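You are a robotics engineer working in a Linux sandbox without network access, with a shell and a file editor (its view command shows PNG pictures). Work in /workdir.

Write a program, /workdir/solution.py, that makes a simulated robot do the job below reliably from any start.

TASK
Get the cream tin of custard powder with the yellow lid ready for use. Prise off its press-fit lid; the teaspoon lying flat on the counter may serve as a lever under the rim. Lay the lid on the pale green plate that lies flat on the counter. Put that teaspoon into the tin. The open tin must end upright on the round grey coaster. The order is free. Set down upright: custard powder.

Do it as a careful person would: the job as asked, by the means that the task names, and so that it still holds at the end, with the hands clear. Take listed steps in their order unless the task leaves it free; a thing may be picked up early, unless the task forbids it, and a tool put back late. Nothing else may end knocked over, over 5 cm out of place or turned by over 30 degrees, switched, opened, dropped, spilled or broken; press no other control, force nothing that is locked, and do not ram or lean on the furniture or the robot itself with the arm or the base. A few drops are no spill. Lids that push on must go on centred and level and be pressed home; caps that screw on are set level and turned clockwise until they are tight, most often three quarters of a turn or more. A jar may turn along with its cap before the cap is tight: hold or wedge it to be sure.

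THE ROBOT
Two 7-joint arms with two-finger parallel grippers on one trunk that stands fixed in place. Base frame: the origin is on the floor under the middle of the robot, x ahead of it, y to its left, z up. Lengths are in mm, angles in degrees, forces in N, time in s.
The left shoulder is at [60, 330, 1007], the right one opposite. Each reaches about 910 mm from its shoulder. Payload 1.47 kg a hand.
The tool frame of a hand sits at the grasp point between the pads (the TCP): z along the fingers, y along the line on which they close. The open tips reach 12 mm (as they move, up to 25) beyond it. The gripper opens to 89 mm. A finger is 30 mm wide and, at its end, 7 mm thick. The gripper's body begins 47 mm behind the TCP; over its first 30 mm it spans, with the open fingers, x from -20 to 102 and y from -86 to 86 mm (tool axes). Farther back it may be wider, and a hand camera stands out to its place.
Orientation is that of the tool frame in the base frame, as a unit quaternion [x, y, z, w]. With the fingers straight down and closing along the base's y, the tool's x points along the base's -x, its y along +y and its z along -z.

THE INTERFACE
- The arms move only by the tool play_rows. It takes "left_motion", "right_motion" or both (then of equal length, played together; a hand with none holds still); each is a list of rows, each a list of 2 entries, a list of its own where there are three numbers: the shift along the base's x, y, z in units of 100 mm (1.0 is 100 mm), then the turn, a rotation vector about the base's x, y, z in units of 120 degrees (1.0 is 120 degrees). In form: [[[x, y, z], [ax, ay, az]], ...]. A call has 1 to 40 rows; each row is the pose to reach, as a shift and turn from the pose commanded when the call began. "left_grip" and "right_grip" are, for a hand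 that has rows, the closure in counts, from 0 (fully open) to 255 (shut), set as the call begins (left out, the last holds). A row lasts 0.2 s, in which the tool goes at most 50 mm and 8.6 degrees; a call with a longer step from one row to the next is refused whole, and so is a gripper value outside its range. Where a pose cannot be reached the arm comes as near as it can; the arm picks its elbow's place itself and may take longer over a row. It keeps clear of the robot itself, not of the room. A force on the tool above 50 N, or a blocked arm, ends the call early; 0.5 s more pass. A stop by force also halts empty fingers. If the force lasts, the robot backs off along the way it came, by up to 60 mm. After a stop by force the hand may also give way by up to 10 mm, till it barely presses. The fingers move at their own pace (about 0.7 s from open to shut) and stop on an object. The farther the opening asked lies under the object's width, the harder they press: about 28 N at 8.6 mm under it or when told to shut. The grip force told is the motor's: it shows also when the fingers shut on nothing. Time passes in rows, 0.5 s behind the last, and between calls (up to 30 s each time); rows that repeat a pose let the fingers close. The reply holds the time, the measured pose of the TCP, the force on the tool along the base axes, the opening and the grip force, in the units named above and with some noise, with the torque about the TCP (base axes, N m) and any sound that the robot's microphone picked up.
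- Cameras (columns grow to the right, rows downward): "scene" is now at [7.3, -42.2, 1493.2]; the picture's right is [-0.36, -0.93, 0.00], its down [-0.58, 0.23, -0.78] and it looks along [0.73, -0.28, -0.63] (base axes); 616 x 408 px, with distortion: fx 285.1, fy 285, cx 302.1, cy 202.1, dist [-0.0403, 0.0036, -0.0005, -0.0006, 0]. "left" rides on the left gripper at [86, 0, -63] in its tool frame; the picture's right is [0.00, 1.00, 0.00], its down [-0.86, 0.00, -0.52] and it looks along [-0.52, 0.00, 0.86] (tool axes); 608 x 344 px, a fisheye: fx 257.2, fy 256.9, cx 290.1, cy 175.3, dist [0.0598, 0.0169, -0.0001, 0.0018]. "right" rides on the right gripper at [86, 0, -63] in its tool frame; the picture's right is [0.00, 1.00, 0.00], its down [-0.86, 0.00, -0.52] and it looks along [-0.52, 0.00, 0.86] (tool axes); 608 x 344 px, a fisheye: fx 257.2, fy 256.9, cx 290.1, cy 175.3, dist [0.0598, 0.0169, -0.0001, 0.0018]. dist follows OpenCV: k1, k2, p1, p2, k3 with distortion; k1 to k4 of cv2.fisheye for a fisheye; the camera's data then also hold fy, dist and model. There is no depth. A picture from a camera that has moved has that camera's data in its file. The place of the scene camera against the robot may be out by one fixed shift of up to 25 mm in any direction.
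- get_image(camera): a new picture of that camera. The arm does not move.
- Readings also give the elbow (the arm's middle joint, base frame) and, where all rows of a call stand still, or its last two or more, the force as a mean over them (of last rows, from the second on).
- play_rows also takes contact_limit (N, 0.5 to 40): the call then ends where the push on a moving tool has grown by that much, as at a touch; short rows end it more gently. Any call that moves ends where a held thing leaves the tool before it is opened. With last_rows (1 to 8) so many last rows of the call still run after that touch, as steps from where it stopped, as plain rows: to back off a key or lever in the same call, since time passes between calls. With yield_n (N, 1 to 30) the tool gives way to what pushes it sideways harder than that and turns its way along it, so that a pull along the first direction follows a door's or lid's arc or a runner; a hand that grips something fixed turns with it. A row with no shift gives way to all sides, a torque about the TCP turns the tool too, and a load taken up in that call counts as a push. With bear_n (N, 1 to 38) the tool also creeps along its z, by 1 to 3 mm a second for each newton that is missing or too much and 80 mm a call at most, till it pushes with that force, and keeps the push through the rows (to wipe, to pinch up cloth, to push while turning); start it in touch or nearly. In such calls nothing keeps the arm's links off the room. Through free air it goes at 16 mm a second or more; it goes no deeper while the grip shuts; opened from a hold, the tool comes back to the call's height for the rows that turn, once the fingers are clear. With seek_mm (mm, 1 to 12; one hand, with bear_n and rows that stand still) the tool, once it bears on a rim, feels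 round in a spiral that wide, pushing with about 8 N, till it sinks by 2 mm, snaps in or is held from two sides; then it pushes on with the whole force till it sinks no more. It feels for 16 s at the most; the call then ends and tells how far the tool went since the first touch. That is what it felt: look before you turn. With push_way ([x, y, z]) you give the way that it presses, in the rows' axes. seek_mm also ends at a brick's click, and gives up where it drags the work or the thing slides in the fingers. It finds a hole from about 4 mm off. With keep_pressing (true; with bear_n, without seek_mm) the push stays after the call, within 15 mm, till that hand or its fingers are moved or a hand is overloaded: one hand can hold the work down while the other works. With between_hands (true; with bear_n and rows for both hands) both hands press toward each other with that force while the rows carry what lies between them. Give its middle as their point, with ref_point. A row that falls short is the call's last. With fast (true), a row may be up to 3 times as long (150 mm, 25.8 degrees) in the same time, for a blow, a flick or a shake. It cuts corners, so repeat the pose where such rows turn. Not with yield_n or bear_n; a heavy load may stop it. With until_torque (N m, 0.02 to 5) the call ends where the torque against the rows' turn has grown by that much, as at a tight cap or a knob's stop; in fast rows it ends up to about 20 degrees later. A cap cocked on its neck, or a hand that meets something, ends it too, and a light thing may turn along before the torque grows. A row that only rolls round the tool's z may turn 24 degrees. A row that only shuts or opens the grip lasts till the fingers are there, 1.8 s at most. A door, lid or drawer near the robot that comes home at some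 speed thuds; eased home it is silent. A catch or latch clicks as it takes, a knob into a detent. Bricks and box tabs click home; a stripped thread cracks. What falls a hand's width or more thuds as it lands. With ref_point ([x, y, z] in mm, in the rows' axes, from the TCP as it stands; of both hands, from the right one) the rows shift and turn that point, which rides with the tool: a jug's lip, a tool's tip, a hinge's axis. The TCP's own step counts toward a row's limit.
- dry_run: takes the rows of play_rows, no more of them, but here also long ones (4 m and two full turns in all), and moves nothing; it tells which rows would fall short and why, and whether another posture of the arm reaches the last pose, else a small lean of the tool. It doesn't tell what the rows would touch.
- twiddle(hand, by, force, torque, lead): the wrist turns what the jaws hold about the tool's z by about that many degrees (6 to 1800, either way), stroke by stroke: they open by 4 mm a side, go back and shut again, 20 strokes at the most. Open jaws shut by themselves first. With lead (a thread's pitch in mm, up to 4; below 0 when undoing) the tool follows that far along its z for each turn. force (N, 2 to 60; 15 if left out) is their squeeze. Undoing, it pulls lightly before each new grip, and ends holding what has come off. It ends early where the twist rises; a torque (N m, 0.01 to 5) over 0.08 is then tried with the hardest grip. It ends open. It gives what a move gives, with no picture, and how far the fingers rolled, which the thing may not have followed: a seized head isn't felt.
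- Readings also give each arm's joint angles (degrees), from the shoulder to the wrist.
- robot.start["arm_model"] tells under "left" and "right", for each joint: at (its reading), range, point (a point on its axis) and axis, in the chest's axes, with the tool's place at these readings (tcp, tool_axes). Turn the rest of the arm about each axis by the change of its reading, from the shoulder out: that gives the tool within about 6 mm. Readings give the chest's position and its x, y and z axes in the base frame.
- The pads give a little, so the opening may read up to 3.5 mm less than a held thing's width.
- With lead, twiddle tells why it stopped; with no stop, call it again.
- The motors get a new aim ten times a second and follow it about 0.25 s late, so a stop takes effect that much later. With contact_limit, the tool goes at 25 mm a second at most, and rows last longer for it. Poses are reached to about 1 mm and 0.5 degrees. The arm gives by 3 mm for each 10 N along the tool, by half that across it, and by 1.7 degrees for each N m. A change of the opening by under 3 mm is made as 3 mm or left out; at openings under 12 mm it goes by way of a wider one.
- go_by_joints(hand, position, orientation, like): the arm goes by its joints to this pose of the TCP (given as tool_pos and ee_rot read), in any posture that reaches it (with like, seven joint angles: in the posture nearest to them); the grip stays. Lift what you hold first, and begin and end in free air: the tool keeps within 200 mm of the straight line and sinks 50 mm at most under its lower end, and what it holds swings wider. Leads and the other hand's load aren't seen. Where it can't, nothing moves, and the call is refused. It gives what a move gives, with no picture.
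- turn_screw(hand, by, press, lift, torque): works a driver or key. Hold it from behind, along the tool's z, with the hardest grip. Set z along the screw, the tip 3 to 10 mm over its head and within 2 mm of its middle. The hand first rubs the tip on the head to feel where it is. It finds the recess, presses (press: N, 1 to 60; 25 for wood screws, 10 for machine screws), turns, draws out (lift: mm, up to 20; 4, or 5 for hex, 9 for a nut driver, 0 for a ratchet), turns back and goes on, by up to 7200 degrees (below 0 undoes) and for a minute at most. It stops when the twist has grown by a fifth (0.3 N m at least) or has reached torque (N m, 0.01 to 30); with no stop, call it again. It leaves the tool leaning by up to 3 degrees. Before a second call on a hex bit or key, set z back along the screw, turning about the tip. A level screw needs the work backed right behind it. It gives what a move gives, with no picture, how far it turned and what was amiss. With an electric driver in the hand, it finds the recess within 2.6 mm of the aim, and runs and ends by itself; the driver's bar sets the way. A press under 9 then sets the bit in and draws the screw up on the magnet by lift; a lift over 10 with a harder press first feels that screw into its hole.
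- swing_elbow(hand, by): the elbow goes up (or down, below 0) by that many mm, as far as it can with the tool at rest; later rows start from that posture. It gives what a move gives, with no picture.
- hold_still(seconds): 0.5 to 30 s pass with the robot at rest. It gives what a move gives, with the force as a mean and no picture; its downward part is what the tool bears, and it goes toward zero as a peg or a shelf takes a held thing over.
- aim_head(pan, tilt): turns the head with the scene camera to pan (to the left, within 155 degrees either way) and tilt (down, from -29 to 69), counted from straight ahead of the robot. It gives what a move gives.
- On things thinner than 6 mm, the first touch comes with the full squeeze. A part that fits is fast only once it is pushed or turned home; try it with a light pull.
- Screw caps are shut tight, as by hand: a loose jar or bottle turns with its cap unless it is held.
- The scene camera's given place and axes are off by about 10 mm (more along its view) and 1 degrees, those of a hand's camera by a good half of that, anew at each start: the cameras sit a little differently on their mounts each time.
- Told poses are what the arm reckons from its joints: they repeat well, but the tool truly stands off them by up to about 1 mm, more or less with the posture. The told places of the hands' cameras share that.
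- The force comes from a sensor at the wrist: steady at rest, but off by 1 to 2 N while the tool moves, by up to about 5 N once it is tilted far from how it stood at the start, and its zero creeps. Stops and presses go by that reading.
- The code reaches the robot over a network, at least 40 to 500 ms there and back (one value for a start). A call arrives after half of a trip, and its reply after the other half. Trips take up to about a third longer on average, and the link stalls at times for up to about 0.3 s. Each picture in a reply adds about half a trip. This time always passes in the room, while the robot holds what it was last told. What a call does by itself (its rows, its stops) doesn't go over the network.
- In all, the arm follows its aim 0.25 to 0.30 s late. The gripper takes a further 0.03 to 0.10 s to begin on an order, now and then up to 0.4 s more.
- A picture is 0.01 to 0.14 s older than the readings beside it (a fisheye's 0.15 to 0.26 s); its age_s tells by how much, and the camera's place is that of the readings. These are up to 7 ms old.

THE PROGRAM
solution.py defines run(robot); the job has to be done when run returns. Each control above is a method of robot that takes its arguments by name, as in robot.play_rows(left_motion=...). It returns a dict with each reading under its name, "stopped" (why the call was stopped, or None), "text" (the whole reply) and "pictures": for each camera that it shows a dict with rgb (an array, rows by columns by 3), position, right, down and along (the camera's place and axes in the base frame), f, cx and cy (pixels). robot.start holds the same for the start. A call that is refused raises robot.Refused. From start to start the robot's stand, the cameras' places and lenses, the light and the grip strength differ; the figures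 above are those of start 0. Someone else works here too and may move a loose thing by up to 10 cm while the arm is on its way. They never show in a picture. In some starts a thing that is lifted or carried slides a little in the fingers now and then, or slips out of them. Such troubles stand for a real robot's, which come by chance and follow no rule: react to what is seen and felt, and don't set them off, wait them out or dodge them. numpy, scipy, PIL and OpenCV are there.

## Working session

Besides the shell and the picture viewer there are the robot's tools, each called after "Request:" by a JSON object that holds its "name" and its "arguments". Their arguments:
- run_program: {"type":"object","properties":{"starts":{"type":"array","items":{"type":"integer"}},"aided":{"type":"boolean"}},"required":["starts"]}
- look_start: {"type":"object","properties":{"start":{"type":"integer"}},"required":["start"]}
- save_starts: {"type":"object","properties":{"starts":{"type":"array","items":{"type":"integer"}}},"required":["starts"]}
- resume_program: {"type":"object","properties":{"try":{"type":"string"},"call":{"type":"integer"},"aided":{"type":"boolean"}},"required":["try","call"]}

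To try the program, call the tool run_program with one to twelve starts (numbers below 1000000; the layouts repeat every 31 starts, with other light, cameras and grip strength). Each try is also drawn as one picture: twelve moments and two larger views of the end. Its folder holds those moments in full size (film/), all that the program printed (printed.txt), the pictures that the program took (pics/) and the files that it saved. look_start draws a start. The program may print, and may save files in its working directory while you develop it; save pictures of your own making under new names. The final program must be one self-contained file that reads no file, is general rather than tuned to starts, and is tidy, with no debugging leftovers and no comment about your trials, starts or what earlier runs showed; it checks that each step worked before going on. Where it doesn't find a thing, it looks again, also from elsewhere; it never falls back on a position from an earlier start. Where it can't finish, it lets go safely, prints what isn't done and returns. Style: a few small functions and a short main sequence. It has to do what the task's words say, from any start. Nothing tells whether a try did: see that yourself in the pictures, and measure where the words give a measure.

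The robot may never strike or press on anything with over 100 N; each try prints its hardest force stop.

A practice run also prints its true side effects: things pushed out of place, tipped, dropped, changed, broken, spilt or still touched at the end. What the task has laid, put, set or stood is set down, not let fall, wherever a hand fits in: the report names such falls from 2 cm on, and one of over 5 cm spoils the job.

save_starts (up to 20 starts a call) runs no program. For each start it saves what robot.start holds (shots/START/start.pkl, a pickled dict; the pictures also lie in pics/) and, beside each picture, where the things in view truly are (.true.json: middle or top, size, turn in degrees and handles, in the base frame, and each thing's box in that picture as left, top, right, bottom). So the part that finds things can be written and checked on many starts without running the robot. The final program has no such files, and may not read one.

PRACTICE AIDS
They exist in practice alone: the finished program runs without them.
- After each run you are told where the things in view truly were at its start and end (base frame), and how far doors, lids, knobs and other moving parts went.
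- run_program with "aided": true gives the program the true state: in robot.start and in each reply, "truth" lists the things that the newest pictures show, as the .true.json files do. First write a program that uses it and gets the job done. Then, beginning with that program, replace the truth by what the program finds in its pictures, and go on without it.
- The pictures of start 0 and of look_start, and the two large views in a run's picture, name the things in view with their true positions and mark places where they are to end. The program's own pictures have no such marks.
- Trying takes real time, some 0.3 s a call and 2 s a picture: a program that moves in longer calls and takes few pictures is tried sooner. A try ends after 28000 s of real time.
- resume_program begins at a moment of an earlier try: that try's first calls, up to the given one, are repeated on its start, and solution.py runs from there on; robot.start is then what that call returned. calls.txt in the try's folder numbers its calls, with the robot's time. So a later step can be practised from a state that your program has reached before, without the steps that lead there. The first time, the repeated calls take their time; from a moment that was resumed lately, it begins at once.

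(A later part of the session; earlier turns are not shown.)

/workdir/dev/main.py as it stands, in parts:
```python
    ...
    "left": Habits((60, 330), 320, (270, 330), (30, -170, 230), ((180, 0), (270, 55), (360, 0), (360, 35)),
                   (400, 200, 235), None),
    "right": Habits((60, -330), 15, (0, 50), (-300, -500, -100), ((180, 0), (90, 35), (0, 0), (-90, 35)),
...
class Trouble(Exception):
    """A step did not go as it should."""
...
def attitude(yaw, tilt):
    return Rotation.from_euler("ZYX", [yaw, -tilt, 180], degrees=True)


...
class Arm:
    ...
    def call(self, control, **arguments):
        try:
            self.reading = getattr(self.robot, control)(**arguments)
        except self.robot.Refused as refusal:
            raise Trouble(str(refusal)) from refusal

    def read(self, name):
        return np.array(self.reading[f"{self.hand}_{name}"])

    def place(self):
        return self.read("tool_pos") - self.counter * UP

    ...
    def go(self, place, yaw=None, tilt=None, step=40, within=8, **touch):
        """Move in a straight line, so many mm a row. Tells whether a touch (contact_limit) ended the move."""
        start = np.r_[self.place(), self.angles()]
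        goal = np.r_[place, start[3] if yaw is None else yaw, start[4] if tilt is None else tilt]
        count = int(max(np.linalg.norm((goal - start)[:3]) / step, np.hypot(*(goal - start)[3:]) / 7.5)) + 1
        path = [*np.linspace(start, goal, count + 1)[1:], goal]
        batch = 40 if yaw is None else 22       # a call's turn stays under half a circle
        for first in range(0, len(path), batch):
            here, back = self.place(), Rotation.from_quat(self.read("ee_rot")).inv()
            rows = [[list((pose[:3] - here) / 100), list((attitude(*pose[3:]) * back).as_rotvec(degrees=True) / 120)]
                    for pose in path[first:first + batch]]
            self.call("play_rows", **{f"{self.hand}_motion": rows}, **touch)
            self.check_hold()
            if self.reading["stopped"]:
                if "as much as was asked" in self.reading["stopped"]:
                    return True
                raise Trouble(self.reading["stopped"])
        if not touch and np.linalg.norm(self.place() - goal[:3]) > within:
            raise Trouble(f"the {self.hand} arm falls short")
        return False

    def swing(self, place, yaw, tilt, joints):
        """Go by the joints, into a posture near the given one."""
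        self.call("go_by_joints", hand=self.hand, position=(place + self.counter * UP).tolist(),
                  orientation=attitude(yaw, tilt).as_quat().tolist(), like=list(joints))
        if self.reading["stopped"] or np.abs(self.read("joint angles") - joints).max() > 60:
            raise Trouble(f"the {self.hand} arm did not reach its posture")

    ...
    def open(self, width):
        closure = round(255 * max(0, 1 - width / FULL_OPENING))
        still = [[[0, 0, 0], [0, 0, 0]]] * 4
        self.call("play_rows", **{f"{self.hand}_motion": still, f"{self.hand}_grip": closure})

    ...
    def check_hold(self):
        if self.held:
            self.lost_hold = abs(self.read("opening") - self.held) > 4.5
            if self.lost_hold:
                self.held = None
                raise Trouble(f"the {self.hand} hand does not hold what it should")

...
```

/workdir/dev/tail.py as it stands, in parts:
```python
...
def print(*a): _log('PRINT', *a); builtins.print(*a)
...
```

```bash
cd /workdir && cat -n dev/main.py | sed -n 360,700p
```

```text
   360	        """Put down whatever is held and get clear."""
   361	        with suppress(Trouble):
   362	            if self.held:
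   363	                return self.set_down()
   364	        with suppress(Trouble):
   365	            if self.held or self.place()[2] < LOOK_HEIGHT - 10:
   366	                self.release()
   367	
   368	    def picture(self):
   369	        return self.robot.get_image(camera=self.hand)["pictures"][self.hand]
   370	
   371	    def calibrate(self):
   372	        """Measure the camera's mount and the counter's level from four views of the counter."""
   373	        middle, pictures = np.array([440, self.habits.lookouts[0], 225]), []
   374	        for yaw, tilt in self.habits.survey:
   375	            self.go(middle - 1.5 * tilt * heading(yaw), yaw, tilt)
   376	            pictures.append(self.picture())
   377	        self.mount = fit_mount(pictures, middle, self.mount)
   378	
   379	    def look_at(self, place, yaw, height=LOOK_HEIGHT):
   380	        """Bring the camera over a place, or as near to that as reach and the back of the counter allow."""
   381	        over = above((min(place[0], 590), place[1]), height) - CAMERA_AHEAD * heading(yaw)
   382	        self.go(toward(above(self.habits.shoulder, height), over, 690), yaw, LOOK_TILT, within=np.inf)
   383	
   384	    def glance(self, thing, around, reach=150):
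   385	        return locate(View(self.picture(), self.mount), thing, np.array(around), reach, self.seen.get(MOUTH))
   386	
   387	    def look_round(self, thing, tin, reach):
   388	        """The best fit, from three sides, of a thing that the tin may partly hide."""
   389	        fits = []
   390	        for side in (90, 180, 270):
   391	            self.look_at(tin[:3] + 90 * heading(side), 0)
   392	            fits.append(self.glance(thing, tin, reach))
   393	        return max(fits, key=lambda fit: fit[0])
   394	
   395	    def confirm(self, thing, within):
   396	        """Look again from here; the thing has to be where it was."""
   397	        before = self.seen[thing]
   398	        score, place = self.glance(thing, before)
   399	        if score < thing.sure:
   400	            raise Trouble(f"the {thing.name} is not seen where it was")
   401	        self.seen[thing] = place
   402	        if gap(place, before) > within:
   403	            raise Trouble(f"the {thing.name} has moved")
   404	        return place
   405	
   406	    def find(self, thing):
   407	        """Look where the thing was last seen, then all over the counter, till it is seen from above."""
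   408	        yaws = self.habits.look_yaws
   409	        aims = [(self.seen[thing], yaw) for yaw in yaws if thing in self.seen]
   410	        aims += [((x, y), yaw) for x, yaw in zip((470, 560), yaws) for y in self.habits.lookouts]
   411	        for aim, yaw in aims:
   412	            for _ in range(3):
   413	                self.look_at(aim, yaw)
   414	                score, place = self.glance(thing, aim)
   415	                if gap(place, aim) < 20 and score >= thing.sure:
   416	                    self.seen[thing] = place
   417	                    return place
   418	                if gap(place, aim) < 20 or score < 0.7 * thing.sure:
   419	                    break
   420	                aim = place
   421	        raise Trouble(f"the {thing.name} is not found")
   422	
   423	
   424	# ---- The steps
   425	
   426	def side_yaw(place):
   427	    """The yaw of a grip from the side that leaves the right wrist room in front of its shoulder."""
   428	    shoulder = HABITS["right"].shoulder
   429	    far, hand, room = gap(shoulder, place), 335, 322
   430	    return bearing(shoulder, place) + np.degrees(np.arccos(min(1, (far**2 + hand**2 - room**2) / (2 * far * hand))))
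   431	
   432	
   433	def hold_tin(right, tin, look_again):
   434	    """Grip the tin from the side. look_again tells where it stands while the hand draws near."""
   435	    yaw = side_yaw(tin)
   436	    right.swing(above(tin, LOOK_HEIGHT + 10) - 130 * heading(yaw), yaw, 90, SIDE_GRIP_JOINTS)
   437	    right.go(above(look_again(), LOOK_HEIGHT - 20) - 120 * heading(yaw))
   438	    for distance in (90, 55, 5):
   439	        right.go(above(look_again(), 70) - distance * heading(yaw), step=20)
   440	    right.grip(TIN_WIDTH)
   441	
   442	
   443	def take_lid(left, yaw):
   444	    """Straddle the lid, which only just fits between the fingers, grip its rim and work it upward."""
   445	    lid = left.seen[LID]
   446	    left.go(above(lid, lid[2] + 46) - CAMERA_AHEAD * heading(yaw), yaw, LOOK_TILT)
   447	    lid = left.confirm(LID, within=12)
   448	    unladen = left.load()
   449	    slack = 7 if lid[2] == LID.heights[0] else 15       # by a loose lid the fingers may come down on the plate
   450	    for nudge in (0, 1.5, -1.5, 3, -3, 5, -5):
   451	        place = lid[:3] + 2 * UP + nudge * heading(yaw + 90)
   452	        left.go(place + 32 * UP)
   453	        left.go(place, step=5, contact_limit=5)
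   454	        if left.place()[2] < place[2] + slack:
   455	            with suppress(Trouble):
   456	                left.grip(LID_WIDTH)
   457	                break
   458	            left.open(FULL_OPENING)
   459	        left.go(left.place() + 12 * UP)
   460	    else:
   461	        raise Trouble("the fingers do not pass the lid")
   462	    if left.go(place + 40 * UP, step=2.5, contact_limit=38) or left.load() > unladen + 2:
   463	        left.go(place, step=10, contact_limit=40)
   464	        raise Trouble("the lid does not come off")
   465	
   466	
   467	def lay_lid(left):
   468	    plate = left.seen[PLATE]
   469	    for _ in range(4):
   470	        left.go(above(plate, left.place()[2]))
   471	        left.go(above(plate, 62))
   472	        score, place = left.glance(PLATE, plate)
   473	        if score >= 0.8 * PLATE.sure and gap(place, plate) < 6:
   474	            return left.set_down()
   475	        plate = left.seen[PLATE] = place if score >= PLATE.sure else left.find(PLATE)
   476	    raise Trouble("the plate does not stay in its place")
   477	
   478	
   479	def find_coaster(right, tin):
   480	    """Where the coaster lies. With the tin on it, a thin crescent may be all there is to see."""
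   481	    if gap(tin, right.seen.get(COASTER, tin)) < 90:
   482	        score, place = right.look_round(COASTER, tin, reach=90)
   483	        if score >= 0.3 * COASTER.sure:
   484	            right.seen[COASTER] = place
   485	            return place
   486	    return right.find(COASTER)
   487	
   488	
   489	def carry_tin(left, right):
   490	    """Carry the tin low, in short stretches; after each, look at the coaster and feel that the tin hangs clear."""
   491	    left.look_at(left.seen[COASTER], 290, LOOK_HEIGHT + 80)
   492	    height = right.place()[2] + 38
   493	    right.go(above(right.place(), height), step=8)
   494	    for _ in range(20):
   495	        tin = right.seen[MOUTH] = np.r_[above(right.place() + 5 * heading(right.angles()[0]), MOUTH.heights[0]), 0]
   496	        score, place = left.glance(COASTER, left.seen[COASTER])
   497	        if score >= COASTER.sure and gap(place, left.seen[COASTER]) > 10:
   498	            left.seen[COASTER] = place
   499	        coaster = left.seen[COASTER]
   500	        if gap(tin, coaster) < 3:
   501	            return right.set_down()
   502	        if right.go(above(right.place(), height - (18 if gap(tin, coaster) > 90 else 4)), step=4, contact_limit=3):
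   503	            raise Trouble("the tin has slid down in the fingers")
   504	        right.go(above(right.place(), height), step=8)
   505	        ahead = toward(above(tin, height), coaster, 55)
   506	        right.go(ahead - 5 * heading(side_yaw(ahead)), side_yaw(ahead), 90, step=20)
   507	    raise Trouble("the coaster does not stay in its place")
   508	
   509	
   510	def pinch_handle(right, place):
   511	    """Go down till the fingertips touch the counter, and shut them on the spoon."""
   512	    right.go(place, step=3, contact_limit=3)
   513	    if right.place()[2] > 40:
   514	        raise Trouble("something is in the way of the teaspoon")
   515	    right.grip(HANDLE_WIDTH)
   516	
   517	
   518	def lay_spoon_ready(right, spoon, tin):
   519	    """Move a spoon that lies awkwardly in front of the right arm, with its bowl to the right."""
   520	    yaw = turned_near(spoon[3], bearing(right.habits.shoulder, spoon), 180)
   521	    handle = spoon[:3] - 15 * heading(spoon[3])
   522	    ready = np.array([min(440, tin[0] - 110), -210, 60])
   523	    right.open(33)
   524	    right.go(above(handle, LOOK_HEIGHT), yaw, 20)
   525	    pinch_handle(right, above(handle, 18))
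   526	    right.go(above(handle, ready[2]), step=10)
   527	    right.go(toward(right.place(), ready, 80), step=20)
   528	    right.go(ready, turned_near(yaw - spoon[3] - 90, 0), 20, step=20)
   529	    right.set_down()
   530	    right.rest()
   531	    right.seen[SPOON] = ready
   532	
   533	
   534	def take_spoon(right, tin):
   535	    """Pinch the end of the handle, with the fingers leaning toward the bowl."""
   536	    def over_handle(spoon, height):
   537	        return above(spoon, height) - 45 * heading(spoon[3]), turned_near(spoon[3], -90), 45
   538	
   539	    spoon = right.find(SPOON)
   540	    wrist = spoon[:3] - 280 * heading(spoon[3])
   541	    if abs(turned_near(spoon[3] + 90, 0)) > 30 or gap(wrist, right.habits.shoulder) > 620:
   542	        lay_spoon_ready(right, spoon, tin)
   543	        spoon = right.find(SPOON)
   544	    right.open(33)
   545	    right.go(*over_handle(spoon, LOOK_HEIGHT))
   546	    for height in (100, 48):
   547	        if right.go(*over_handle(spoon, height), step=5, contact_limit=5):
   548	            raise Trouble("something is in the way of the teaspoon")
   549	        spoon = right.confirm(SPOON, within=15)
   550	    right.go(*over_handle(spoon, 45))
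   551	    pinch_handle(right, over_handle(spoon, 18)[0])
   552	
   553	
   554	def insert_spoon(right, tin):
   555	    """Turn the spoon bowl down and lower it into the tin till it stands on the bottom."""
   556	    yaw, tilt, clear = -100, -30, 275
   557	    way_back = above(right.place(), clear), *right.angles()
   558	    right.go(right.place() + 30 * UP, step=10)
   559	    right.go(way_back[0] + 50 * heading(yaw), -80, tilt)
   560	    right.go(above(tin, clear) + 6 * heading(yaw), yaw)
   561	    right.seen[SPOON] = tin
   562	    right.go(above(right.place(), 113), step=4, contact_limit=2.5)
   563	    if right.place()[2] > 190:
   564	        right.seen[SPOON] = way_back[0]
   565	        right.go(above(right.place(), clear))
   566	        right.go(*way_back, step=20)
   567	        raise Trouble("the teaspoon met the rim")
   568	    right.release()
   569	
   570	
   571	# ---- The goals: each looks, acts if need be, and tells whether the goal is seen to hold
   572	
   573	def cameras_calibrated(left, right):
   574	    right.go(HABITS["right"].rest, *HABITS["right"].survey[0])
   575	    for arm in (left, right):
   576	        arm.calibrate()
   577	        arm.rest()
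   578	    left.counter = right.counter = (left.mount[6] + right.mount[6]) / 2
   579	    return True
   580	
   581	
   582	def lid_off_tin(left, right):
   583	    left.rest()
   584	    right.rest()
   585	    right.find(COASTER)
   586	    right.rest()
   587	    left.find(PLATE)
   588	    lid = left.find(LID)
   589	    if lid[2] == LID.heights[0]:
   590	        hold_tin(right, lid, lambda: left.confirm(LID, within=10))
   591	        right.seen[MOUTH] = left.seen[LID]
   592	        take_lid(left, right.angles()[0] + 180)
   593	        lay_lid(left)
   594	        left.seen[LID] = left.seen[PLATE]
   595	    return True
   596	
   597	
   598	def tin_on_coaster(left, right):
   599	    left.rest()
   600	    if not right.held:
   601	        right.rest()
   602	        tin = right.find(MOUTH)
   603	        if gap(tin, find_coaster(right, tin)) < 12:
   604	            return True
   605	        right.rest()
   606	        hold_tin(right, tin, lambda: tin)
   607	    carry_tin(left, right)
   608	    return False
   609	
   610	
   611	def lid_on_plate(left, right):
   612	    left.rest()
   613	    right.rest()
   614	    if gap(left.find(PLATE), left.find(LID)) < 20 and not left.lost_hold:
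   615	        return True
   616	    take_lid(left, 270)
   617	    lay_lid(left)
   618	    left.seen[LID] = left.seen[PLATE]
   619	    return False
   620	
   621	
   622	def spoon_in_tin(left, right):
   623	    left.rest()
   624	    right.rest()
   625	    tin = right.find(MOUTH)
   626	    if SPOON in right.seen and gap(right.seen[SPOON], tin) < 20:
   627	        score, spoon = right.look_round(SPOON, tin, reach=200)
   628	        if score < SPOON.sure:
   629	            return True
   630	        right.seen[SPOON] = spoon
   631	    take_spoon(right, tin)
   632	    insert_spoon(right, tin)
   633	    return False
   634	
   635	
   636	def achieve(goal, left, right):
   637	    """Work at a goal till it holds; after any trouble let go, get clear and look afresh."""
   638	    for _ in range(ATTEMPTS):
   639	        try:
   640	            if goal(left, right):
   641	                return True
   642	        except Trouble as trouble:
   643	            print(f"{goal.__name__}: {trouble}")
   644	            left.let_go()
   645	            right.let_go()
   646	    return False
   647	
   648	
   649	def run(robot):
   650	    seen = {}
   651	    left, right = Arm(robot, "left", seen), Arm(robot, "right", seen)
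   652	    goals = lid_off_tin, tin_on_coaster, lid_on_plate, spoon_in_tin, tin_on_coaster
   653	    done = dict.fromkeys(goals, False)
   654	    if achieve(cameras_calibrated, left, right):
   655	        for goal in goals:
   656	            done[goal] = achieve(goal, left, right)
   657	    for arm in (left, right):
   658	        arm.let_go()
   659	        with suppress(Trouble):
   660	            arm.rest()
   661	    missing = [goal.__name__.replace("_", " ") for goal in done if not done[goal]]
   662	    print("Not done: " + ", ".join(missing) if missing else "Done.")
```

```bash
cd /workdir && cat dev/tail.py; cat dev/lg.py; ls runs | tail -30; grep -n "spoon_in_tin" runs/018_start3/printed.txt | head -20
```

```text
# ======== dev logging ========
import pickle, builtins, time
def _log(*a): builtins.print(*a, file=open('log.txt', 'a'))
_N = {'lid': 'lid', 'plate': 'side plate', 'coaster': 'slate coaster', 'open tin': 'custard powder tin', 'teaspoon': 'teaspoon'}
_S = {'n': 0, 'truth': []}
def print(*a): _log('PRINT', *a); builtins.print(*a)
def _picture(self):
    r = self.robot.get_image(camera=self.hand); _S['n'] += 1; _S['truth'] = r.get('truth') or []
    pickle.dump({**self.reading, **r, 'mount': self.mount}, open('p_%03d.pkl' % _S['n'], 'wb'))
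    return r['pictures'][self.hand]
Arm.picture = _picture
_glance = Arm.glance
def glance(self, thing, around, *a, **k):
    s, p = _glance(self, thing, around, *a, **k)
    t = [t for t in _S['truth'] if t['name'] == _N[thing.name]]
    _log('SEE', _S['n'], self.hand[0], thing.name.replace(' ', '_'), '%.2f' % s, p.round(1).tolist(), 'err', *(((p[:2] - t[0]['centre'][:2]).round(1).tolist(), t[0]['yaw'], t[0]['foot_top_z']) if t else ('?',)))
    return s, p
Arm.glance = glance
def _wrap(name):
    f = getattr(Arm, name)
    def g(self, *a, **k):
        try: r = f(self, *a, **k); return r
        finally:
            if name != 'go' or 'contact_limit' in k or self.held or self.reading['stopped']:
                w = {LID_WIDTH: 'lid', TIN_WIDTH: 'custard powder tin', HANDLE_WIDTH: 'teaspoon'}.get(self.held)
                t = [t for t in self.reading.get('truth') or [] if t['name'] == w]
                _log(name, self.hand[0], self.reading['t'], self.place().round(1).tolist(), np.round(self.angles()).tolist(), 'F', self.read('wrist_force').tolist(), 'op', self.read('opening'),
                     'q', self.read('joint angles').round().astype(int).tolist(), (self.reading['stopped'] or '')[29:64], self.reading.get('heard') or '',
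                     *((Rotation.from_quat(self.read('ee_rot')).inv().apply(t[0]['centre'] - self.read('tool_pos')).round().tolist(), t[0]['tilt']) if t else ()),
                     *(self.mount.round(1).tolist() if name == 'calibrate' else ()))
    setattr(Arm, name, g)
for _n in ('go', 'swing', 'grip', 'load', 'release', 'calibrate'): _wrap(_n)
import sys,re
L=open(f'/workdir/runs/{sys.argv[1]}/log.txt').read().splitlines()
key,n=sys.argv[2],int(sys.argv[3])
skip=int(sys.argv[4]) if len(sys.argv)>4 and sys.argv[4].lstrip('-').isdigit() else 0
i=[k for k,l in enumerate(L) if key in l][0]+skip
for l in L[i:i+n]:
    if l.startswith('load') or l.startswith('swing'): 
        if '-a' not in sys.argv: continue
    if '-q' not in sys.argv: l=re.sub(r' q \[[^\]]*\]','',l)
    l=l.replace('): the force on the tool changed by','TOUCH').replace(': the force on the tool changed by','TOUCH').replace('.0,',',').replace('.0]',']').replace(', ',',')
    print(re.sub(r'F \[[^\]]*\] ','',l)[:140] if '-q' in sys.argv else l[:130])
014_start16
014_start17
014_start18
014_start19
014_start20
014_start21
014_start22
014_start23
014_start24
015_start0
015_start1
015_start2
015_start3
015_start4
015_start5
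016_start0
017_start0
017_start1
017_start2
017_start3
017_start4
017_start5
018_start0
018_start1
018_start2
018_start3
018_start4
018_start5
018_start6
018_start7
3:spoon_in_tin: the right hand does not hold what it should
4:spoon_in_tin: the right hand does not hold what it should
5:spoon_in_tin: row 1 steps farther than a row can; nothing moved
6:spoon_in_tin: row 1 steps farther than a row can; nothing moved
7:spoon_in_tin: row 1 steps farther than a row can; nothing moved
8:spoon_in_tin: row 1 steps farther than a row can; nothing moved
9:spoon_in_tin: row 1 steps farther than a row can; nothing moved
10:spoon_in_tin: row 1 steps farther than a row can; nothing moved
```

```bash
cd /workdir && python3 dev/lg.py 018_start3 "row 1 steps" 40 -22 -q -a; echo ------; python3 dev/lg.py 018_start5 "row 1 steps" 34 -18 -q -a; tail -30 runs/018_start3/calls.txt | cut -c1-200
```

```text
PRINT spoon_in_tin: the right hand does not hold what it should
swing r 285.4 [399.8,-380.3,234.5] [-0,31] op 88.9 q [-12,-50,0,138,7,61,-13]  
SEE 48 r open_tin 0.72 [529.5,-400.2,129,0] err [0.5,-0.2] -127.0 [921,1047]
SEE 49 r teaspoon 0.82 [452.1,-163.2,4,282.1] err [-0.9,-0.2] -77.0 [915,921]
SEE 50 r teaspoon 0.88 [452.6,-164.2,4,282.3] err [-0.4,-1.2] -77.0 [915,921]
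go r 301.6 [443.2,-119.8,100] [-78,45] op 32.8 q [-64,-56,85,106,11,85,92]  
SEE 51 r teaspoon 0.92 [452.5,-164.1,4,282.4] err [-0.5,-1.1] -77.0 [915,921]
go r 305.6 [442.7,-120.6,47.4] [-78,45] op 32.8 q [-65,-58,89,110,14,80,94]  
SEE 52 r teaspoon 0.83 [452.1,-164.4,4,282.5] err [-0.9,-1.4] -77.0 [915,921]
go r 309.6 [442.3,-120.3,29.2] [-78,45] op 32.8 q [-65,-60,91,112,15,78,95] TOUCH  
grip r 311.4 [442.2,-120.3,29.4] [-78,45] op 9.7 q [-65,-60,91,112,15,78,95]   [13,-0,50] 0
go r 313.0 [442.3,-119.9,59.3] [-78,45] op 9.7 q [-64,-58,88,109,14,81,93]   [13,-1,49] 0
go r 316.0 [433.7,-169.5,275.6] [-80,-30] op 9.7 q [-50,-19,42,98,42,105,78]   [13,-1,50] 75
go r 317.2 [471.5,-263.7,275] [-88,-30] op 0.0 q [-54,-11,39,94,36,103,78] : the held thing left the tool; the thud,thud
PRINT spoon_in_tin: the right hand does not hold what it should
swing r 323.0 [399.5,-380.3,235] [0,31] op 88.9 q [-11,-49,0,138,7,61,-14]  
SEE 53 r open_tin 0.70 [529.4,-399.5,129,0] err [0.4,0.5] -127.0 [921,1047]
SEE 54 r teaspoon 0.89 [461.8,-104.6,4,282.5] err [-0.2,-1.6] -78.0 [912,922]
SEE 55 r teaspoon 0.90 [461.9,-105.3,4,282.3] err [-0.1,-2.3] -78.0 [912,922]
go r 335.7 [453.1,-61.4,203.9] [-78,45] op 32.8 q [-78,-51,90,75,7,104,91]  
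SEE 56 r teaspoon 0.90 [462,-104.1,4,282.1] err [0,-1.1] -78.0 [912,922]
go r 337.3 [453.1,-61.5,203.9] [-78,45] op 32.8 q [-78,-51,90,75,7,104,91]  
PRINT spoon_in_tin: row 1 steps farther than a row can; nothing moved
swing r 343.0 [400.3,-380,234.9] [0,31] op 88.9 q [-11,-49,0,138,6,61,-14]  
SEE 57 r open_tin 0.72 [529.4,-400.2,129,0] err [0.4,-0.2] -127.0 [921,1047]
SEE 58 r teaspoon 0.91 [461.8,-105.4,4,282.4] err [-0.2,-2.4] -78.0 [912,922]
go r 353.8 [451.8,-61.8,205.3] [-77,46] op 33.5 q [-77,-47,94,76,1,104,95]  
PRINT spoon_in_tin: row 1 steps farther than a row can; nothing moved
swing r 359.6 [400.4,-380.2,234.8] [0,31] op 88.9 q [-11,-49,-1,138,6,61,-14]  
SEE 59 r open_tin 0.71 [529.6,-399.7,129,0] err [0.6,0.3] -127.0 [921,1047]
SEE 60 r teaspoon 0.91 [462,-105.2,4,282.4] err [-0,-2.2] -78.0 [912,922]
go r 370.1 [452.2,-61.2,205.5] [-78,45] op 33.1 q [-78,-49,92,75,4,105,93]  
PRINT spoon_in_tin: row 1 steps farther than a row can; nothing moved
swing r 375.9 [400.1,-379.6,234.2] [0,31] op 88.9 q [-11,-49,0,138,7,61,-14]  
SEE 61 r open_tin 0.71 [529.4,-400.1,129,0] err [0.4,-0.1] -127.0 [921,1047]
SEE 62 r teaspoon 0.90 [462,-105.7,4,282.3] err [-0,-2.7] -78.0 [912,922]
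go r 386.8 [452,-61.1,205.2] [-78,45] op 32.8 q [-78,-47,94,75,2,104,95]  
SEE 63 r teaspoon 0.90 [462.6,-104.4,4,282.2] err [0.6,-1.4] -78.0 [912,922]
go r 388.4 [452,-61.1,205.2] [-78,45] op 32.8 q [-78,-47,94,75,2,104,95]  
PRINT spoon_in_tin: row 1 steps farther than a row can; nothing moved
------
SEE 50 r teaspoon 0.88 [444.5,-115.6,4,279.8] err [-0.5,-5.6] -80.0 [915,921]
SEE 51 r teaspoon 0.91 [445.4,-113.6,4,279.7] err [0.4,-3.6] -80.0 [915,921]
go r 307.7 [437.9,-69.3,100.8] [-80,45] op 32.8 q [-71,-63,86,93,18,96,92]  
SEE 52 r teaspoon 0.90 [444.5,-112.5,4,279.3] err [-0.5,-2.5] -80.0 [915,921]
go r 311.6 [437,-67.9,46.9] [-80,45] op 32.8 q [-70,-67,89,98,22,91,94]  
SEE 53 r teaspoon 0.87 [443.7,-111.8,4,279.5] err [-1.3,-1.8] -80.0 [915,921]
go r 315.7 [435.9,-67.2,29.2] [-80,45] op 32.8 q [-69,-68,91,99,23,89,95] TOUCH  
grip r 317.6 [435.9,-67.2,29.4] [-80,45] op 9.5 q [-69,-68,91,99,23,89,95]   [13,-1,49] 0
go r 319.3 [436,-67.4,59.9] [-80,45] op 0.0 q [-69,-66,88,97,21,92,94] : the held thing left the tool; the 
PRINT spoon_in_tin: the right hand does not hold what it should
release r 322.5 [427.7,-18.9,109.6] [-80,45] op 12.8 q [-75,-64,88,80,20,103,96]  
swing r 325.4 [427.7,-19.1,109.5] [-80,45] op 88.8 q [-75,-64,88,80,20,103,96]  
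PRINT spoon_in_tin: it found no way there; nothing moved
release r 327.8 [427.7,-19.1,109.5] [-80,45] op 88.8 q [-75,-64,88,80,20,103,96]  
swing r 333.0 [400.4,-379.8,234.4] [0,31] op 88.8 q [-11,-49,-1,138,6,61,-13]  
SEE 54 r open_tin 0.75 [532.6,-351.4,129,0] err [-0.4,-1.4] -118.0 [921,1047]
SEE 55 r teaspoon 0.93 [443.2,-105,4,281.5] err [-0.8,-2] -78.0 [915,921]
go r 343.6 [434.7,-61.2,204.5] [-79,45] op 32.8 q [-75,-52,87,77,7,106,92]  
PRINT spoon_in_tin: row 1 steps farther than a row can; nothing moved
swing r 349.6 [400,-380.5,234.4] [0,31] op 88.8 q [-11,-49,0,138,6,61,-13]  
SEE 56 r open_tin 0.76 [532.6,-351.3,129,0] err [-0.4,-1.3] -118.0 [921,1047]
SEE 57 r teaspoon 0.93 [443.8,-105.8,4,281.2] err [-0.2,-2.8] -78.0 [915,921]
go r 360.2 [435.2,-61.4,204.4] [-79,45] op 32.8 q [-74,-52,87,78,7,105,92]  
PRINT spoon_in_tin: row 1 steps farther than a row can; nothing moved
swing r 366.2 [400.1,-379.7,234.5] [0,31] op 88.5 q [-11,-49,-1,138,6,61,-13]  
SEE 58 r open_tin 0.75 [532.6,-351.2,129,0] err [-0.4,-1.2] -118.0 [921,1047]
SEE 59 r teaspoon 0.93 [443.6,-105.8,4,281.3] err [-0.4,-2.8] -78.0 [915,921]
go r 376.9 [435.2,-61.5,205.3] [-79,45] op 32.8 q [-75,-48,91,77,3,106,95]  
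PRINT spoon_in_tin: row 1 steps farther than a row can; nothing moved
swing r 383.0 [400.1,-380.4,234.8] [0,31] op 88.5 q [-11,-49,-1,138,6,61,-13]  
SEE 60 r open_tin 0.75 [532.8,-351.3,129,0] err [-0.2,-1.3] -118.0 [921,1047]
SEE 61 r teaspoon 0.92 [443.7,-105.4,4,281.3] err [-0.3,-2.4] -78.0 [915,921]
go r 393.9 [435.7,-60.4,204.7] [-79,45] op 33.5 q [-75,-48,91,77,3,106,95]  
SEE 62 r teaspoon 0.92 [443.4,-104.8,4,281.6] err [-0.6,-1.8] -78.0 [915,921]
267 398.4 s get_image
268 401.0 s play_rows
269 404.1 s play_rows
270 405.1 s play_rows
271 406.2 s play_rows
272 408.0 s play_rows
273 410.8 s go_by_joints
274 412.2 s play_rows
275 412.3 s get_image
276 414.9 s play_rows
277 415.0 s get_image
278 417.6 s play_rows
279 421.3 s play_rows
280 422.1 s play_rows
281 422.3 s get_image
282 423.9 s play_rows
283 424.9 s play_rows
284 426.8 s play_rows
285 430.3 s go_by_joints
286 431.7 s play_rows
287 431.8 s get_image
288 433.4 s play_rows
289 433.5 s get_image
290 435.2 s play_rows
291 435.3 s get_image
292 437.0 s play_rows
293 437.1 s get_image
294 438.2 s play_rows
295 439.6 s play_rows
296 441.0 s go_by_joints
```

```bash
cd /workdir && grep -n "335\.\|333\.\|334\.\|337\." runs/018_start3/calls.txt; cp solution.py dev/last_fault_build.py; cat > solution.py <<'EOF'
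import numpy as np
def run(robot):
    r = robot.start
    print(r['text'][:1500])
    print(robot.dry_run(right_motion=[[[0,0,-0.05*k],[0,0,0]] for k in range(1,5)])['text'])
    print(robot.dry_run(right_motion=[[[0,0,-1.5],[0,0,0]]])['text'])
EOF
```

```text
225:225 334.8 s play_rows
226:226 335.7 s play_rows
227:227 335.8 s get_image
228:228 337.3 s play_rows
```

Request:
{"name": "resume_program", "arguments": {"try": "018_start3", "call": 226, "aided": true}}

```text
start 3: the program ran to its end; ended at 336 s after 2 calls; force stops 0; side effects: none; picture: runs/019_start3/film.png
truly, at the start (base frame, mm): custard powder tin middle [500.0, -100.0, 978.0], turned -90.0 degrees; lid middle [500.0, -100.0, 1035.0], turned -90.0 degrees; side plate middle [500.0, 100.0, 924.0], turned -90.0 degrees; slate coaster middle [530.0, -400.0, 918.0], turned -90.0 degrees; teaspoon middle [450.0, -240.0, 918.0], turned -90.0 degrees; dessert spoon middle [648.0, 166.0, 1008.0], turned 92.0 degrees; dessert spoon middle [663.0, 166.0, 1008.0], turned 93.0 degrees; small steel bowl middle [722.0, 42.0, 1039.0], turned -67.0 degrees; dessert spoon middle [677.0, 166.0, 1008.0], turned 93.0 degrees; dessert spoon middle [691.0, 166.0, 1008.0], turned 94.0 degrees; red beaker middle [686.0, 49.0, 968.0], turned -92.0 degrees; red box lid middle [705.0, -60.0, 991.0], turned -90.0 degrees; long red box lid middle [710.0, -84.0, 1005.0], turned -90.0 degrees; frosted food box middle [710.0, -128.0, 1005.0], turned -90.0 degrees; cream plate middle [789.0, 52.0, 1036.0], turned -90.0 degrees; white dish rack middle [750.0, 0.0, 978.0], turned -90.0 degrees
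truly, at the end (base frame, mm): custard powder tin middle [529.0, -400.0, 984.0], turned -127.0 degrees; lid middle [500.0, 105.0, 929.0], turned 77.0 degrees; side plate middle [498.0, 101.0, 924.0], turned -87.0 degrees; slate coaster middle [530.0, -400.0, 918.0], turned -90.0 degrees; teaspoon middle [462.0, -103.0, 917.0], turned -78.0 degrees; dessert spoon middle [648.0, 166.0, 1008.0], turned 92.0 degrees; long red box lid middle [710.0, -84.0, 1005.0], turned -90.0 degrees; red box lid middle [705.0, -60.0, 991.0], turned -90.0 degrees; dessert spoon middle [663.0, 166.0, 1008.0], turned 93.0 degrees; frosted food box middle [710.0, -128.0, 1005.0], turned -90.0 degrees; red beaker middle [686.0, 49.0, 968.0], turned -92.0 degrees; small steel bowl middle [722.0, 42.0, 1039.0], turned -67.0 degrees; dessert spoon middle [677.0, 166.0, 1008.0], turned 93.0 degrees; dessert spoon middle [691.0, 166.0, 1008.0], turned 94.0 degrees; white dish rack middle [750.0, 0.0, 978.0], turned -90.0 degrees; cream plate middle [789.0, 52.0, 1036.0], turned -90.0 degrees
truly, parts that move: blender beater turns from 0 (shut) to 360 (open) degrees: 0 at the start, 0 to 0 on the way, 0 at the end
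t: 335.7
left_tool_pos: [399.9, 199.6, 1148.6]
left_ee_rot: [-0.681, 0.682, -0.189, -0.189]
left_wrist_force: [-0.3, -0.1, 0.7]
left_wrist_torque: [0.04, -0.02, 0.0]
left_opening: 88.9
left_grip_force: 0.1
left_joint angles: [10.1, -26.2, -6.8, 118.0, 28.0, 86.2, -87.6]
left_elbow: [-20.1, 351.1, 1293.0]
right_tool_pos: [452.9, -61.4, 1117.9]
right_ee_rot: [0.719, -0.582, 0.297, 0.238]
right_wrist_force: [-0.1, 0.3, 0.0]
right_wrist_torque: [-0.02, 0.0, 0.0]
right_opening: 32.8
right_grip_force: 0.0
right_joint angles: [-77.8, -51.1, 89.6, 75.4, 6.6, 104.4, 91.3]
right_elbow: [63.0, -96.0, 1191.1]
right hand out of reach, approached as far as the arm can: row 1 (row 1: the arm would meet the other arm; short by 4.0 mm and 0.0 degrees)
right joints allow a turn about the tool's z of: [0.0, -110.0]
chest position: [0.2, 0.0, 1007.0]
chest axes: [[1.0, 0.0, 0.0], [0.0, 1.0, 0.0], [0.0, 0.0, 1.0]]
head pan, tilt: [-1.7, 37.7]
right hand would fall short: row 1, 2, 3, 4 (row 1: the arm would meet the other arm; short by 5.0 mm and 0.0 degrees; no clear posture reaches the last pose from here; it does with the tool turned by [2.0, -10.0, 11.0] degrees about the base axes)
right hand would fall short: row 1 (row 1: the arm would meet the other arm; short by 150.0 mm and 0.0 degrees; another posture of the arm reaches the last pose)
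```

```bash
cd /workdir && ls start0/pics shots | head -50; cat dev/faults.py; cat dev/mk.py
```

```text
shots:
0
1
10
11
12
13
14
15
16
17
18
19
2
20
21
22
23
24
25
26
27
28
29
3
30
4
5
6
7
8
9

start0/pics:
000_left.json
000_left.png
000_right.json
000_right.png
000_scene.json
000_scene.png


# ======== dev fault injection ========
_F = {'name': None, 'used': set()}
_run = run
def run(robot):
    _F['name'] = _PLAN.get(round(robot.start['pictures']['scene']['f'], 1), '').split()
    builtins.print('FAULT', *_F['name']); _log('PRINT FAULT', *_F['name'])
    _run(robot)
def _due(name):
    if name in _F['name'] and name not in _F['used']:
        _F['used'].add(name); _log('INJECT', name); return True
def _drop(arm):
    held, arm.held = arm.held, None
    arm.open(min(FULL_OPENING, held + 12))
    if held == TIN_WIDTH: arm.held = held; raise Trouble('injected tin drop')
    if held == LID_WIDTH: arm.go(arm.place() + 25 * UP)
    arm.open(0); arm.held = held; arm.check_hold()
_lay_lid = lay_lid
def lay_lid(left):
    if _due('lid_on_tin'): _drop(left)
    for mm in (40, 70, 100):
        if _due('lid_drop%d' % mm): left.go(toward(left.place(), left.seen[PLATE], mm), step=25); _drop(left)
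    if _due('lid_rim'):
        left.go(toward(left.place(), left.seen[PLATE], 100), step=25); left.go(above(left.seen[PLATE], 100) + (0, -55, 0), step=25); _drop(left)
    if _due('plate_off'): left.seen[PLATE] = left.seen[PLATE] + (-50, 70, 0, 0)
    _lay_lid(left)
_go = Arm.go
def go(self, place, yaw=None, tilt=None, **k):
    r = _go(self, place, yaw, tilt, **k)
    if self.held == TIN_WIDTH and tilt == 90:
        d = gap(self.place(), self.seen[COASTER])
        if d < 200 and _due('tin_drop200') or d < 110 and _due('tin_drop110') or d < 50 and _due('tin_drop50'): _drop(self)
    if self.held == HANDLE_WIDTH:
        z = self.place()[2]
        if z > 270 and _due('spoon285'): _drop(self)
        for nm, yw in (('turnA', 20), ('turnB', -150), ('turnC', 100)):
            if 50 < z < 70 and _due(nm):
                _go(self, (430, -130, 70), yw, 15 if nm != 'turnC' else 45); self.go(self.place() - 25 * UP); _drop(self)
        if z > 270 and _due('spoon_half'):
            _go(self, toward(self.place(), self.seen[MOUTH], 70)); _drop(self)
        if z > 270 and gap(self.place(), self.seen[MOUTH]) < 15 and _due('spoon_over'):
            self.seen[SPOON] = self.seen[MOUTH]; _go(self, self.place() - 20 * UP); _drop(self)
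    return r
Arm.go = go
_carry = carry_tin
def carry_tin(left, right):
    for name, by in (('coaster40', (-30, 30, 0, 0)), ('coaster90', (-20, 90, 0, 0))):
        if _due(name):
            left.seen[COASTER] = left.seen[COASTER] + by
            left.glance = lambda *a, **k: (0, None)
    try: _carry(left, right)
    finally: left.__dict__.pop('glance', None)
_insert = insert_spoon
def insert_spoon(right, tin):
    if _due('rim'): tin = tin + (0, 48, 0, 0)
    if _due('beside'): tin = tin + (-80, 0, 0, 0)
    _insert(right, tin)
import sys,pickle
plan={}
for a in sys.argv[1:]:
    s,n=a.split('=')
    plan[round(pickle.load(open(f'/workdir/shots/{s}/start.pkl','rb'))['pictures']['scene']['f'],1)]=n.replace('+',' ')
r=lambda f:open('/workdir/dev/'+f).read()
open('/workdir/solution.py','w').write(r('main.py')+r('tail.py')+r('faults.py')+f'_PLAN = {plan!r}\n')
```

View /workdir/runs/018_start3/film.png

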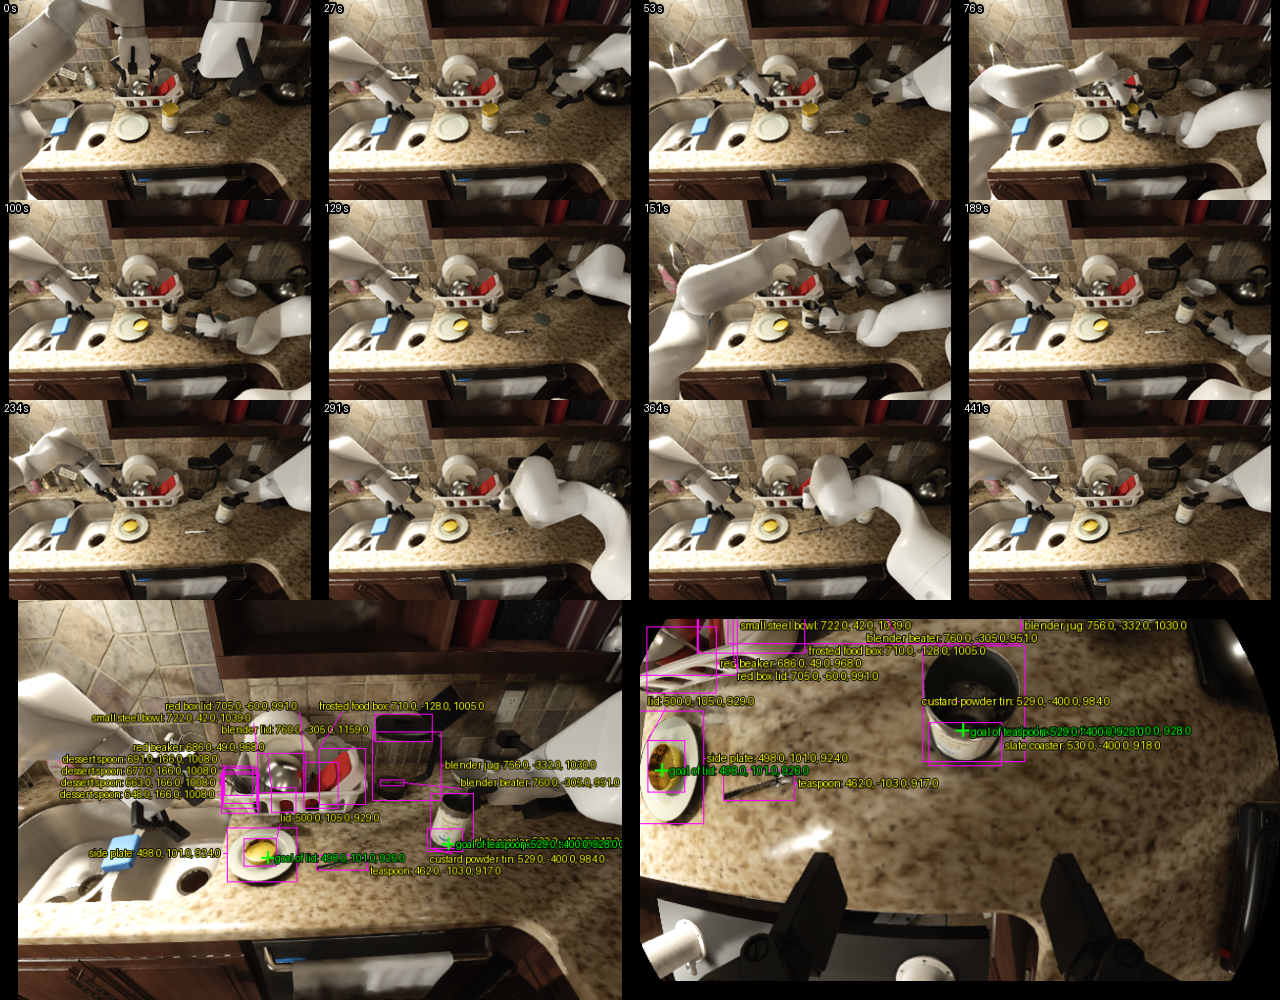

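```bash
cd /workdir && ls runs/018_start3/film | head -20; python3 - <<'EOF'
import cv2,glob
f=sorted(glob.glob('/workdir/runs/018_start3/film/*'))
ims=[cv2.imread(x) for x in f if x.endswith('png')]
print([i.shape for i in ims])
import numpy as np
cv2.imwrite('/workdir/dev/tap.png', np.hstack([ims[0],ims[3]]))
EOF
```

```text
00_0s.png
01_27s.png
02_53s.png
03_76s.png
04_100s.png
05_129s.png
06_151s.png
07_189s.png
08_234s.png
09_291s.png
10_364s.png
11_441s.png
[(400, 640, 3), (400, 640, 3), (400, 640, 3), (400, 640, 3), (400, 640, 3), (400, 640, 3), (400, 640, 3), (400, 640, 3), (400, 640, 3), (400, 640, 3), (400, 640, 3), (400, 640, 3)]
```

View /workdir/dev/tap.png

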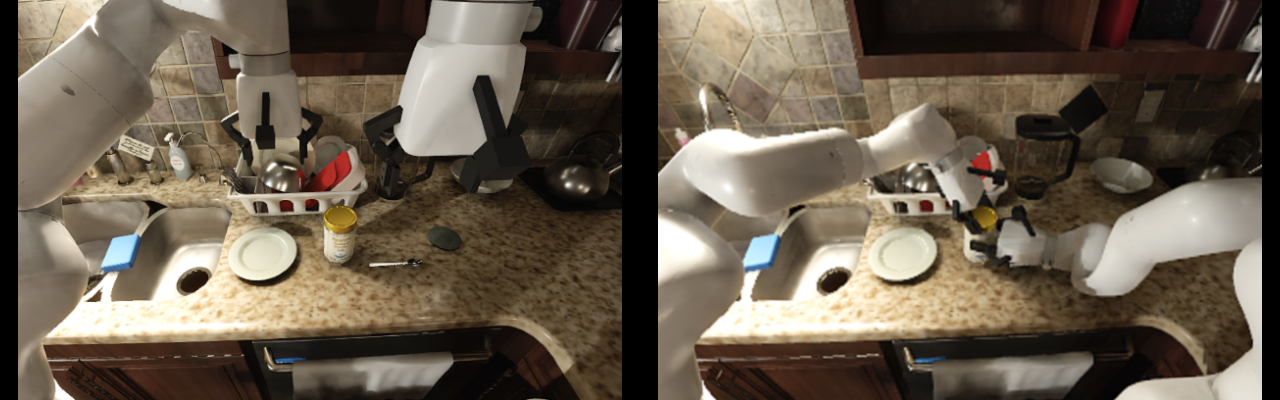

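```bash
cd /workdir && python3 - <<'EOF'
p='dev/main.py'
s=open(p).read()
s=s.replace("(400, 200, 235), None)","(400, 330, 235), None)")
old=s[s.index("        for first in range(0, len(path), batch):"):s.index("    def swing(")]
new='''        for poses in (path[first:first + batch] for first in range(0, len(path), batch)):
            here, back = self.place(), Rotation.from_quat(self.read("ee_rot")).inv()
            rows = [[list((pose[:3] - here) / 100), list((attitude(*pose[3:]) * back).as_rotvec(degrees=True) / 120)]
                    for pose in poses]
            self.call("play_rows", **{f"{self.hand}_motion": rows}, **touch)
            self.check_hold()
            if self.reading["stopped"]:
                if "as much as was asked" in self.reading["stopped"]:
                    return True
                raise Trouble(self.reading["stopped"])
            if np.linalg.norm(self.place() - poses[-1][:3]) > within:
                raise Trouble(f"the {self.hand} arm falls short")
        return False

'''
s=s.replace(old,new)
s=s.replace("step=2.5, contact_limit=38)","step=2.5, within=20, contact_limit=38)")
open(p,'w').write(s)
EOF
sed -n 286,306p dev/main.py; python3 dev/mk.py 3=lid_drop40+spoon285+spoon_half 5=spoon285+spoon_half 1=spoon_half+spoon285 0=turnC 2=rim 4=beside; awk 'length>120' dev/main.py
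```

```text
    def go(self, place, yaw=None, tilt=None, step=40, within=8, **touch):
        """Move in a straight line, so many mm a row. Tells whether a touch (contact_limit) ended the move."""
        start = np.r_[self.place(), self.angles()]
        goal = np.r_[place, start[3] if yaw is None else yaw, start[4] if tilt is None else tilt]
        count = int(max(np.linalg.norm((goal - start)[:3]) / step, np.hypot(*(goal - start)[3:]) / 7.5)) + 1
        path = [*np.linspace(start, goal, count + 1)[1:], goal]
        batch = 40 if yaw is None else 22       # a call's turn stays under half a circle
        for poses in (path[first:first + batch] for first in range(0, len(path), batch)):
            here, back = self.place(), Rotation.from_quat(self.read("ee_rot")).inv()
            rows = [[list((pose[:3] - here) / 100), list((attitude(*pose[3:]) * back).as_rotvec(degrees=True) / 120)]
                    for pose in poses]
            self.call("play_rows", **{f"{self.hand}_motion": rows}, **touch)
            self.check_hold()
            if self.reading["stopped"]:
                if "as much as was asked" in self.reading["stopped"]:
                    return True
                raise Trouble(self.reading["stopped"])
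            if np.linalg.norm(self.place() - poses[-1][:3]) > within:
                raise Trouble(f"the {self.hand} arm falls short")
        return False
```

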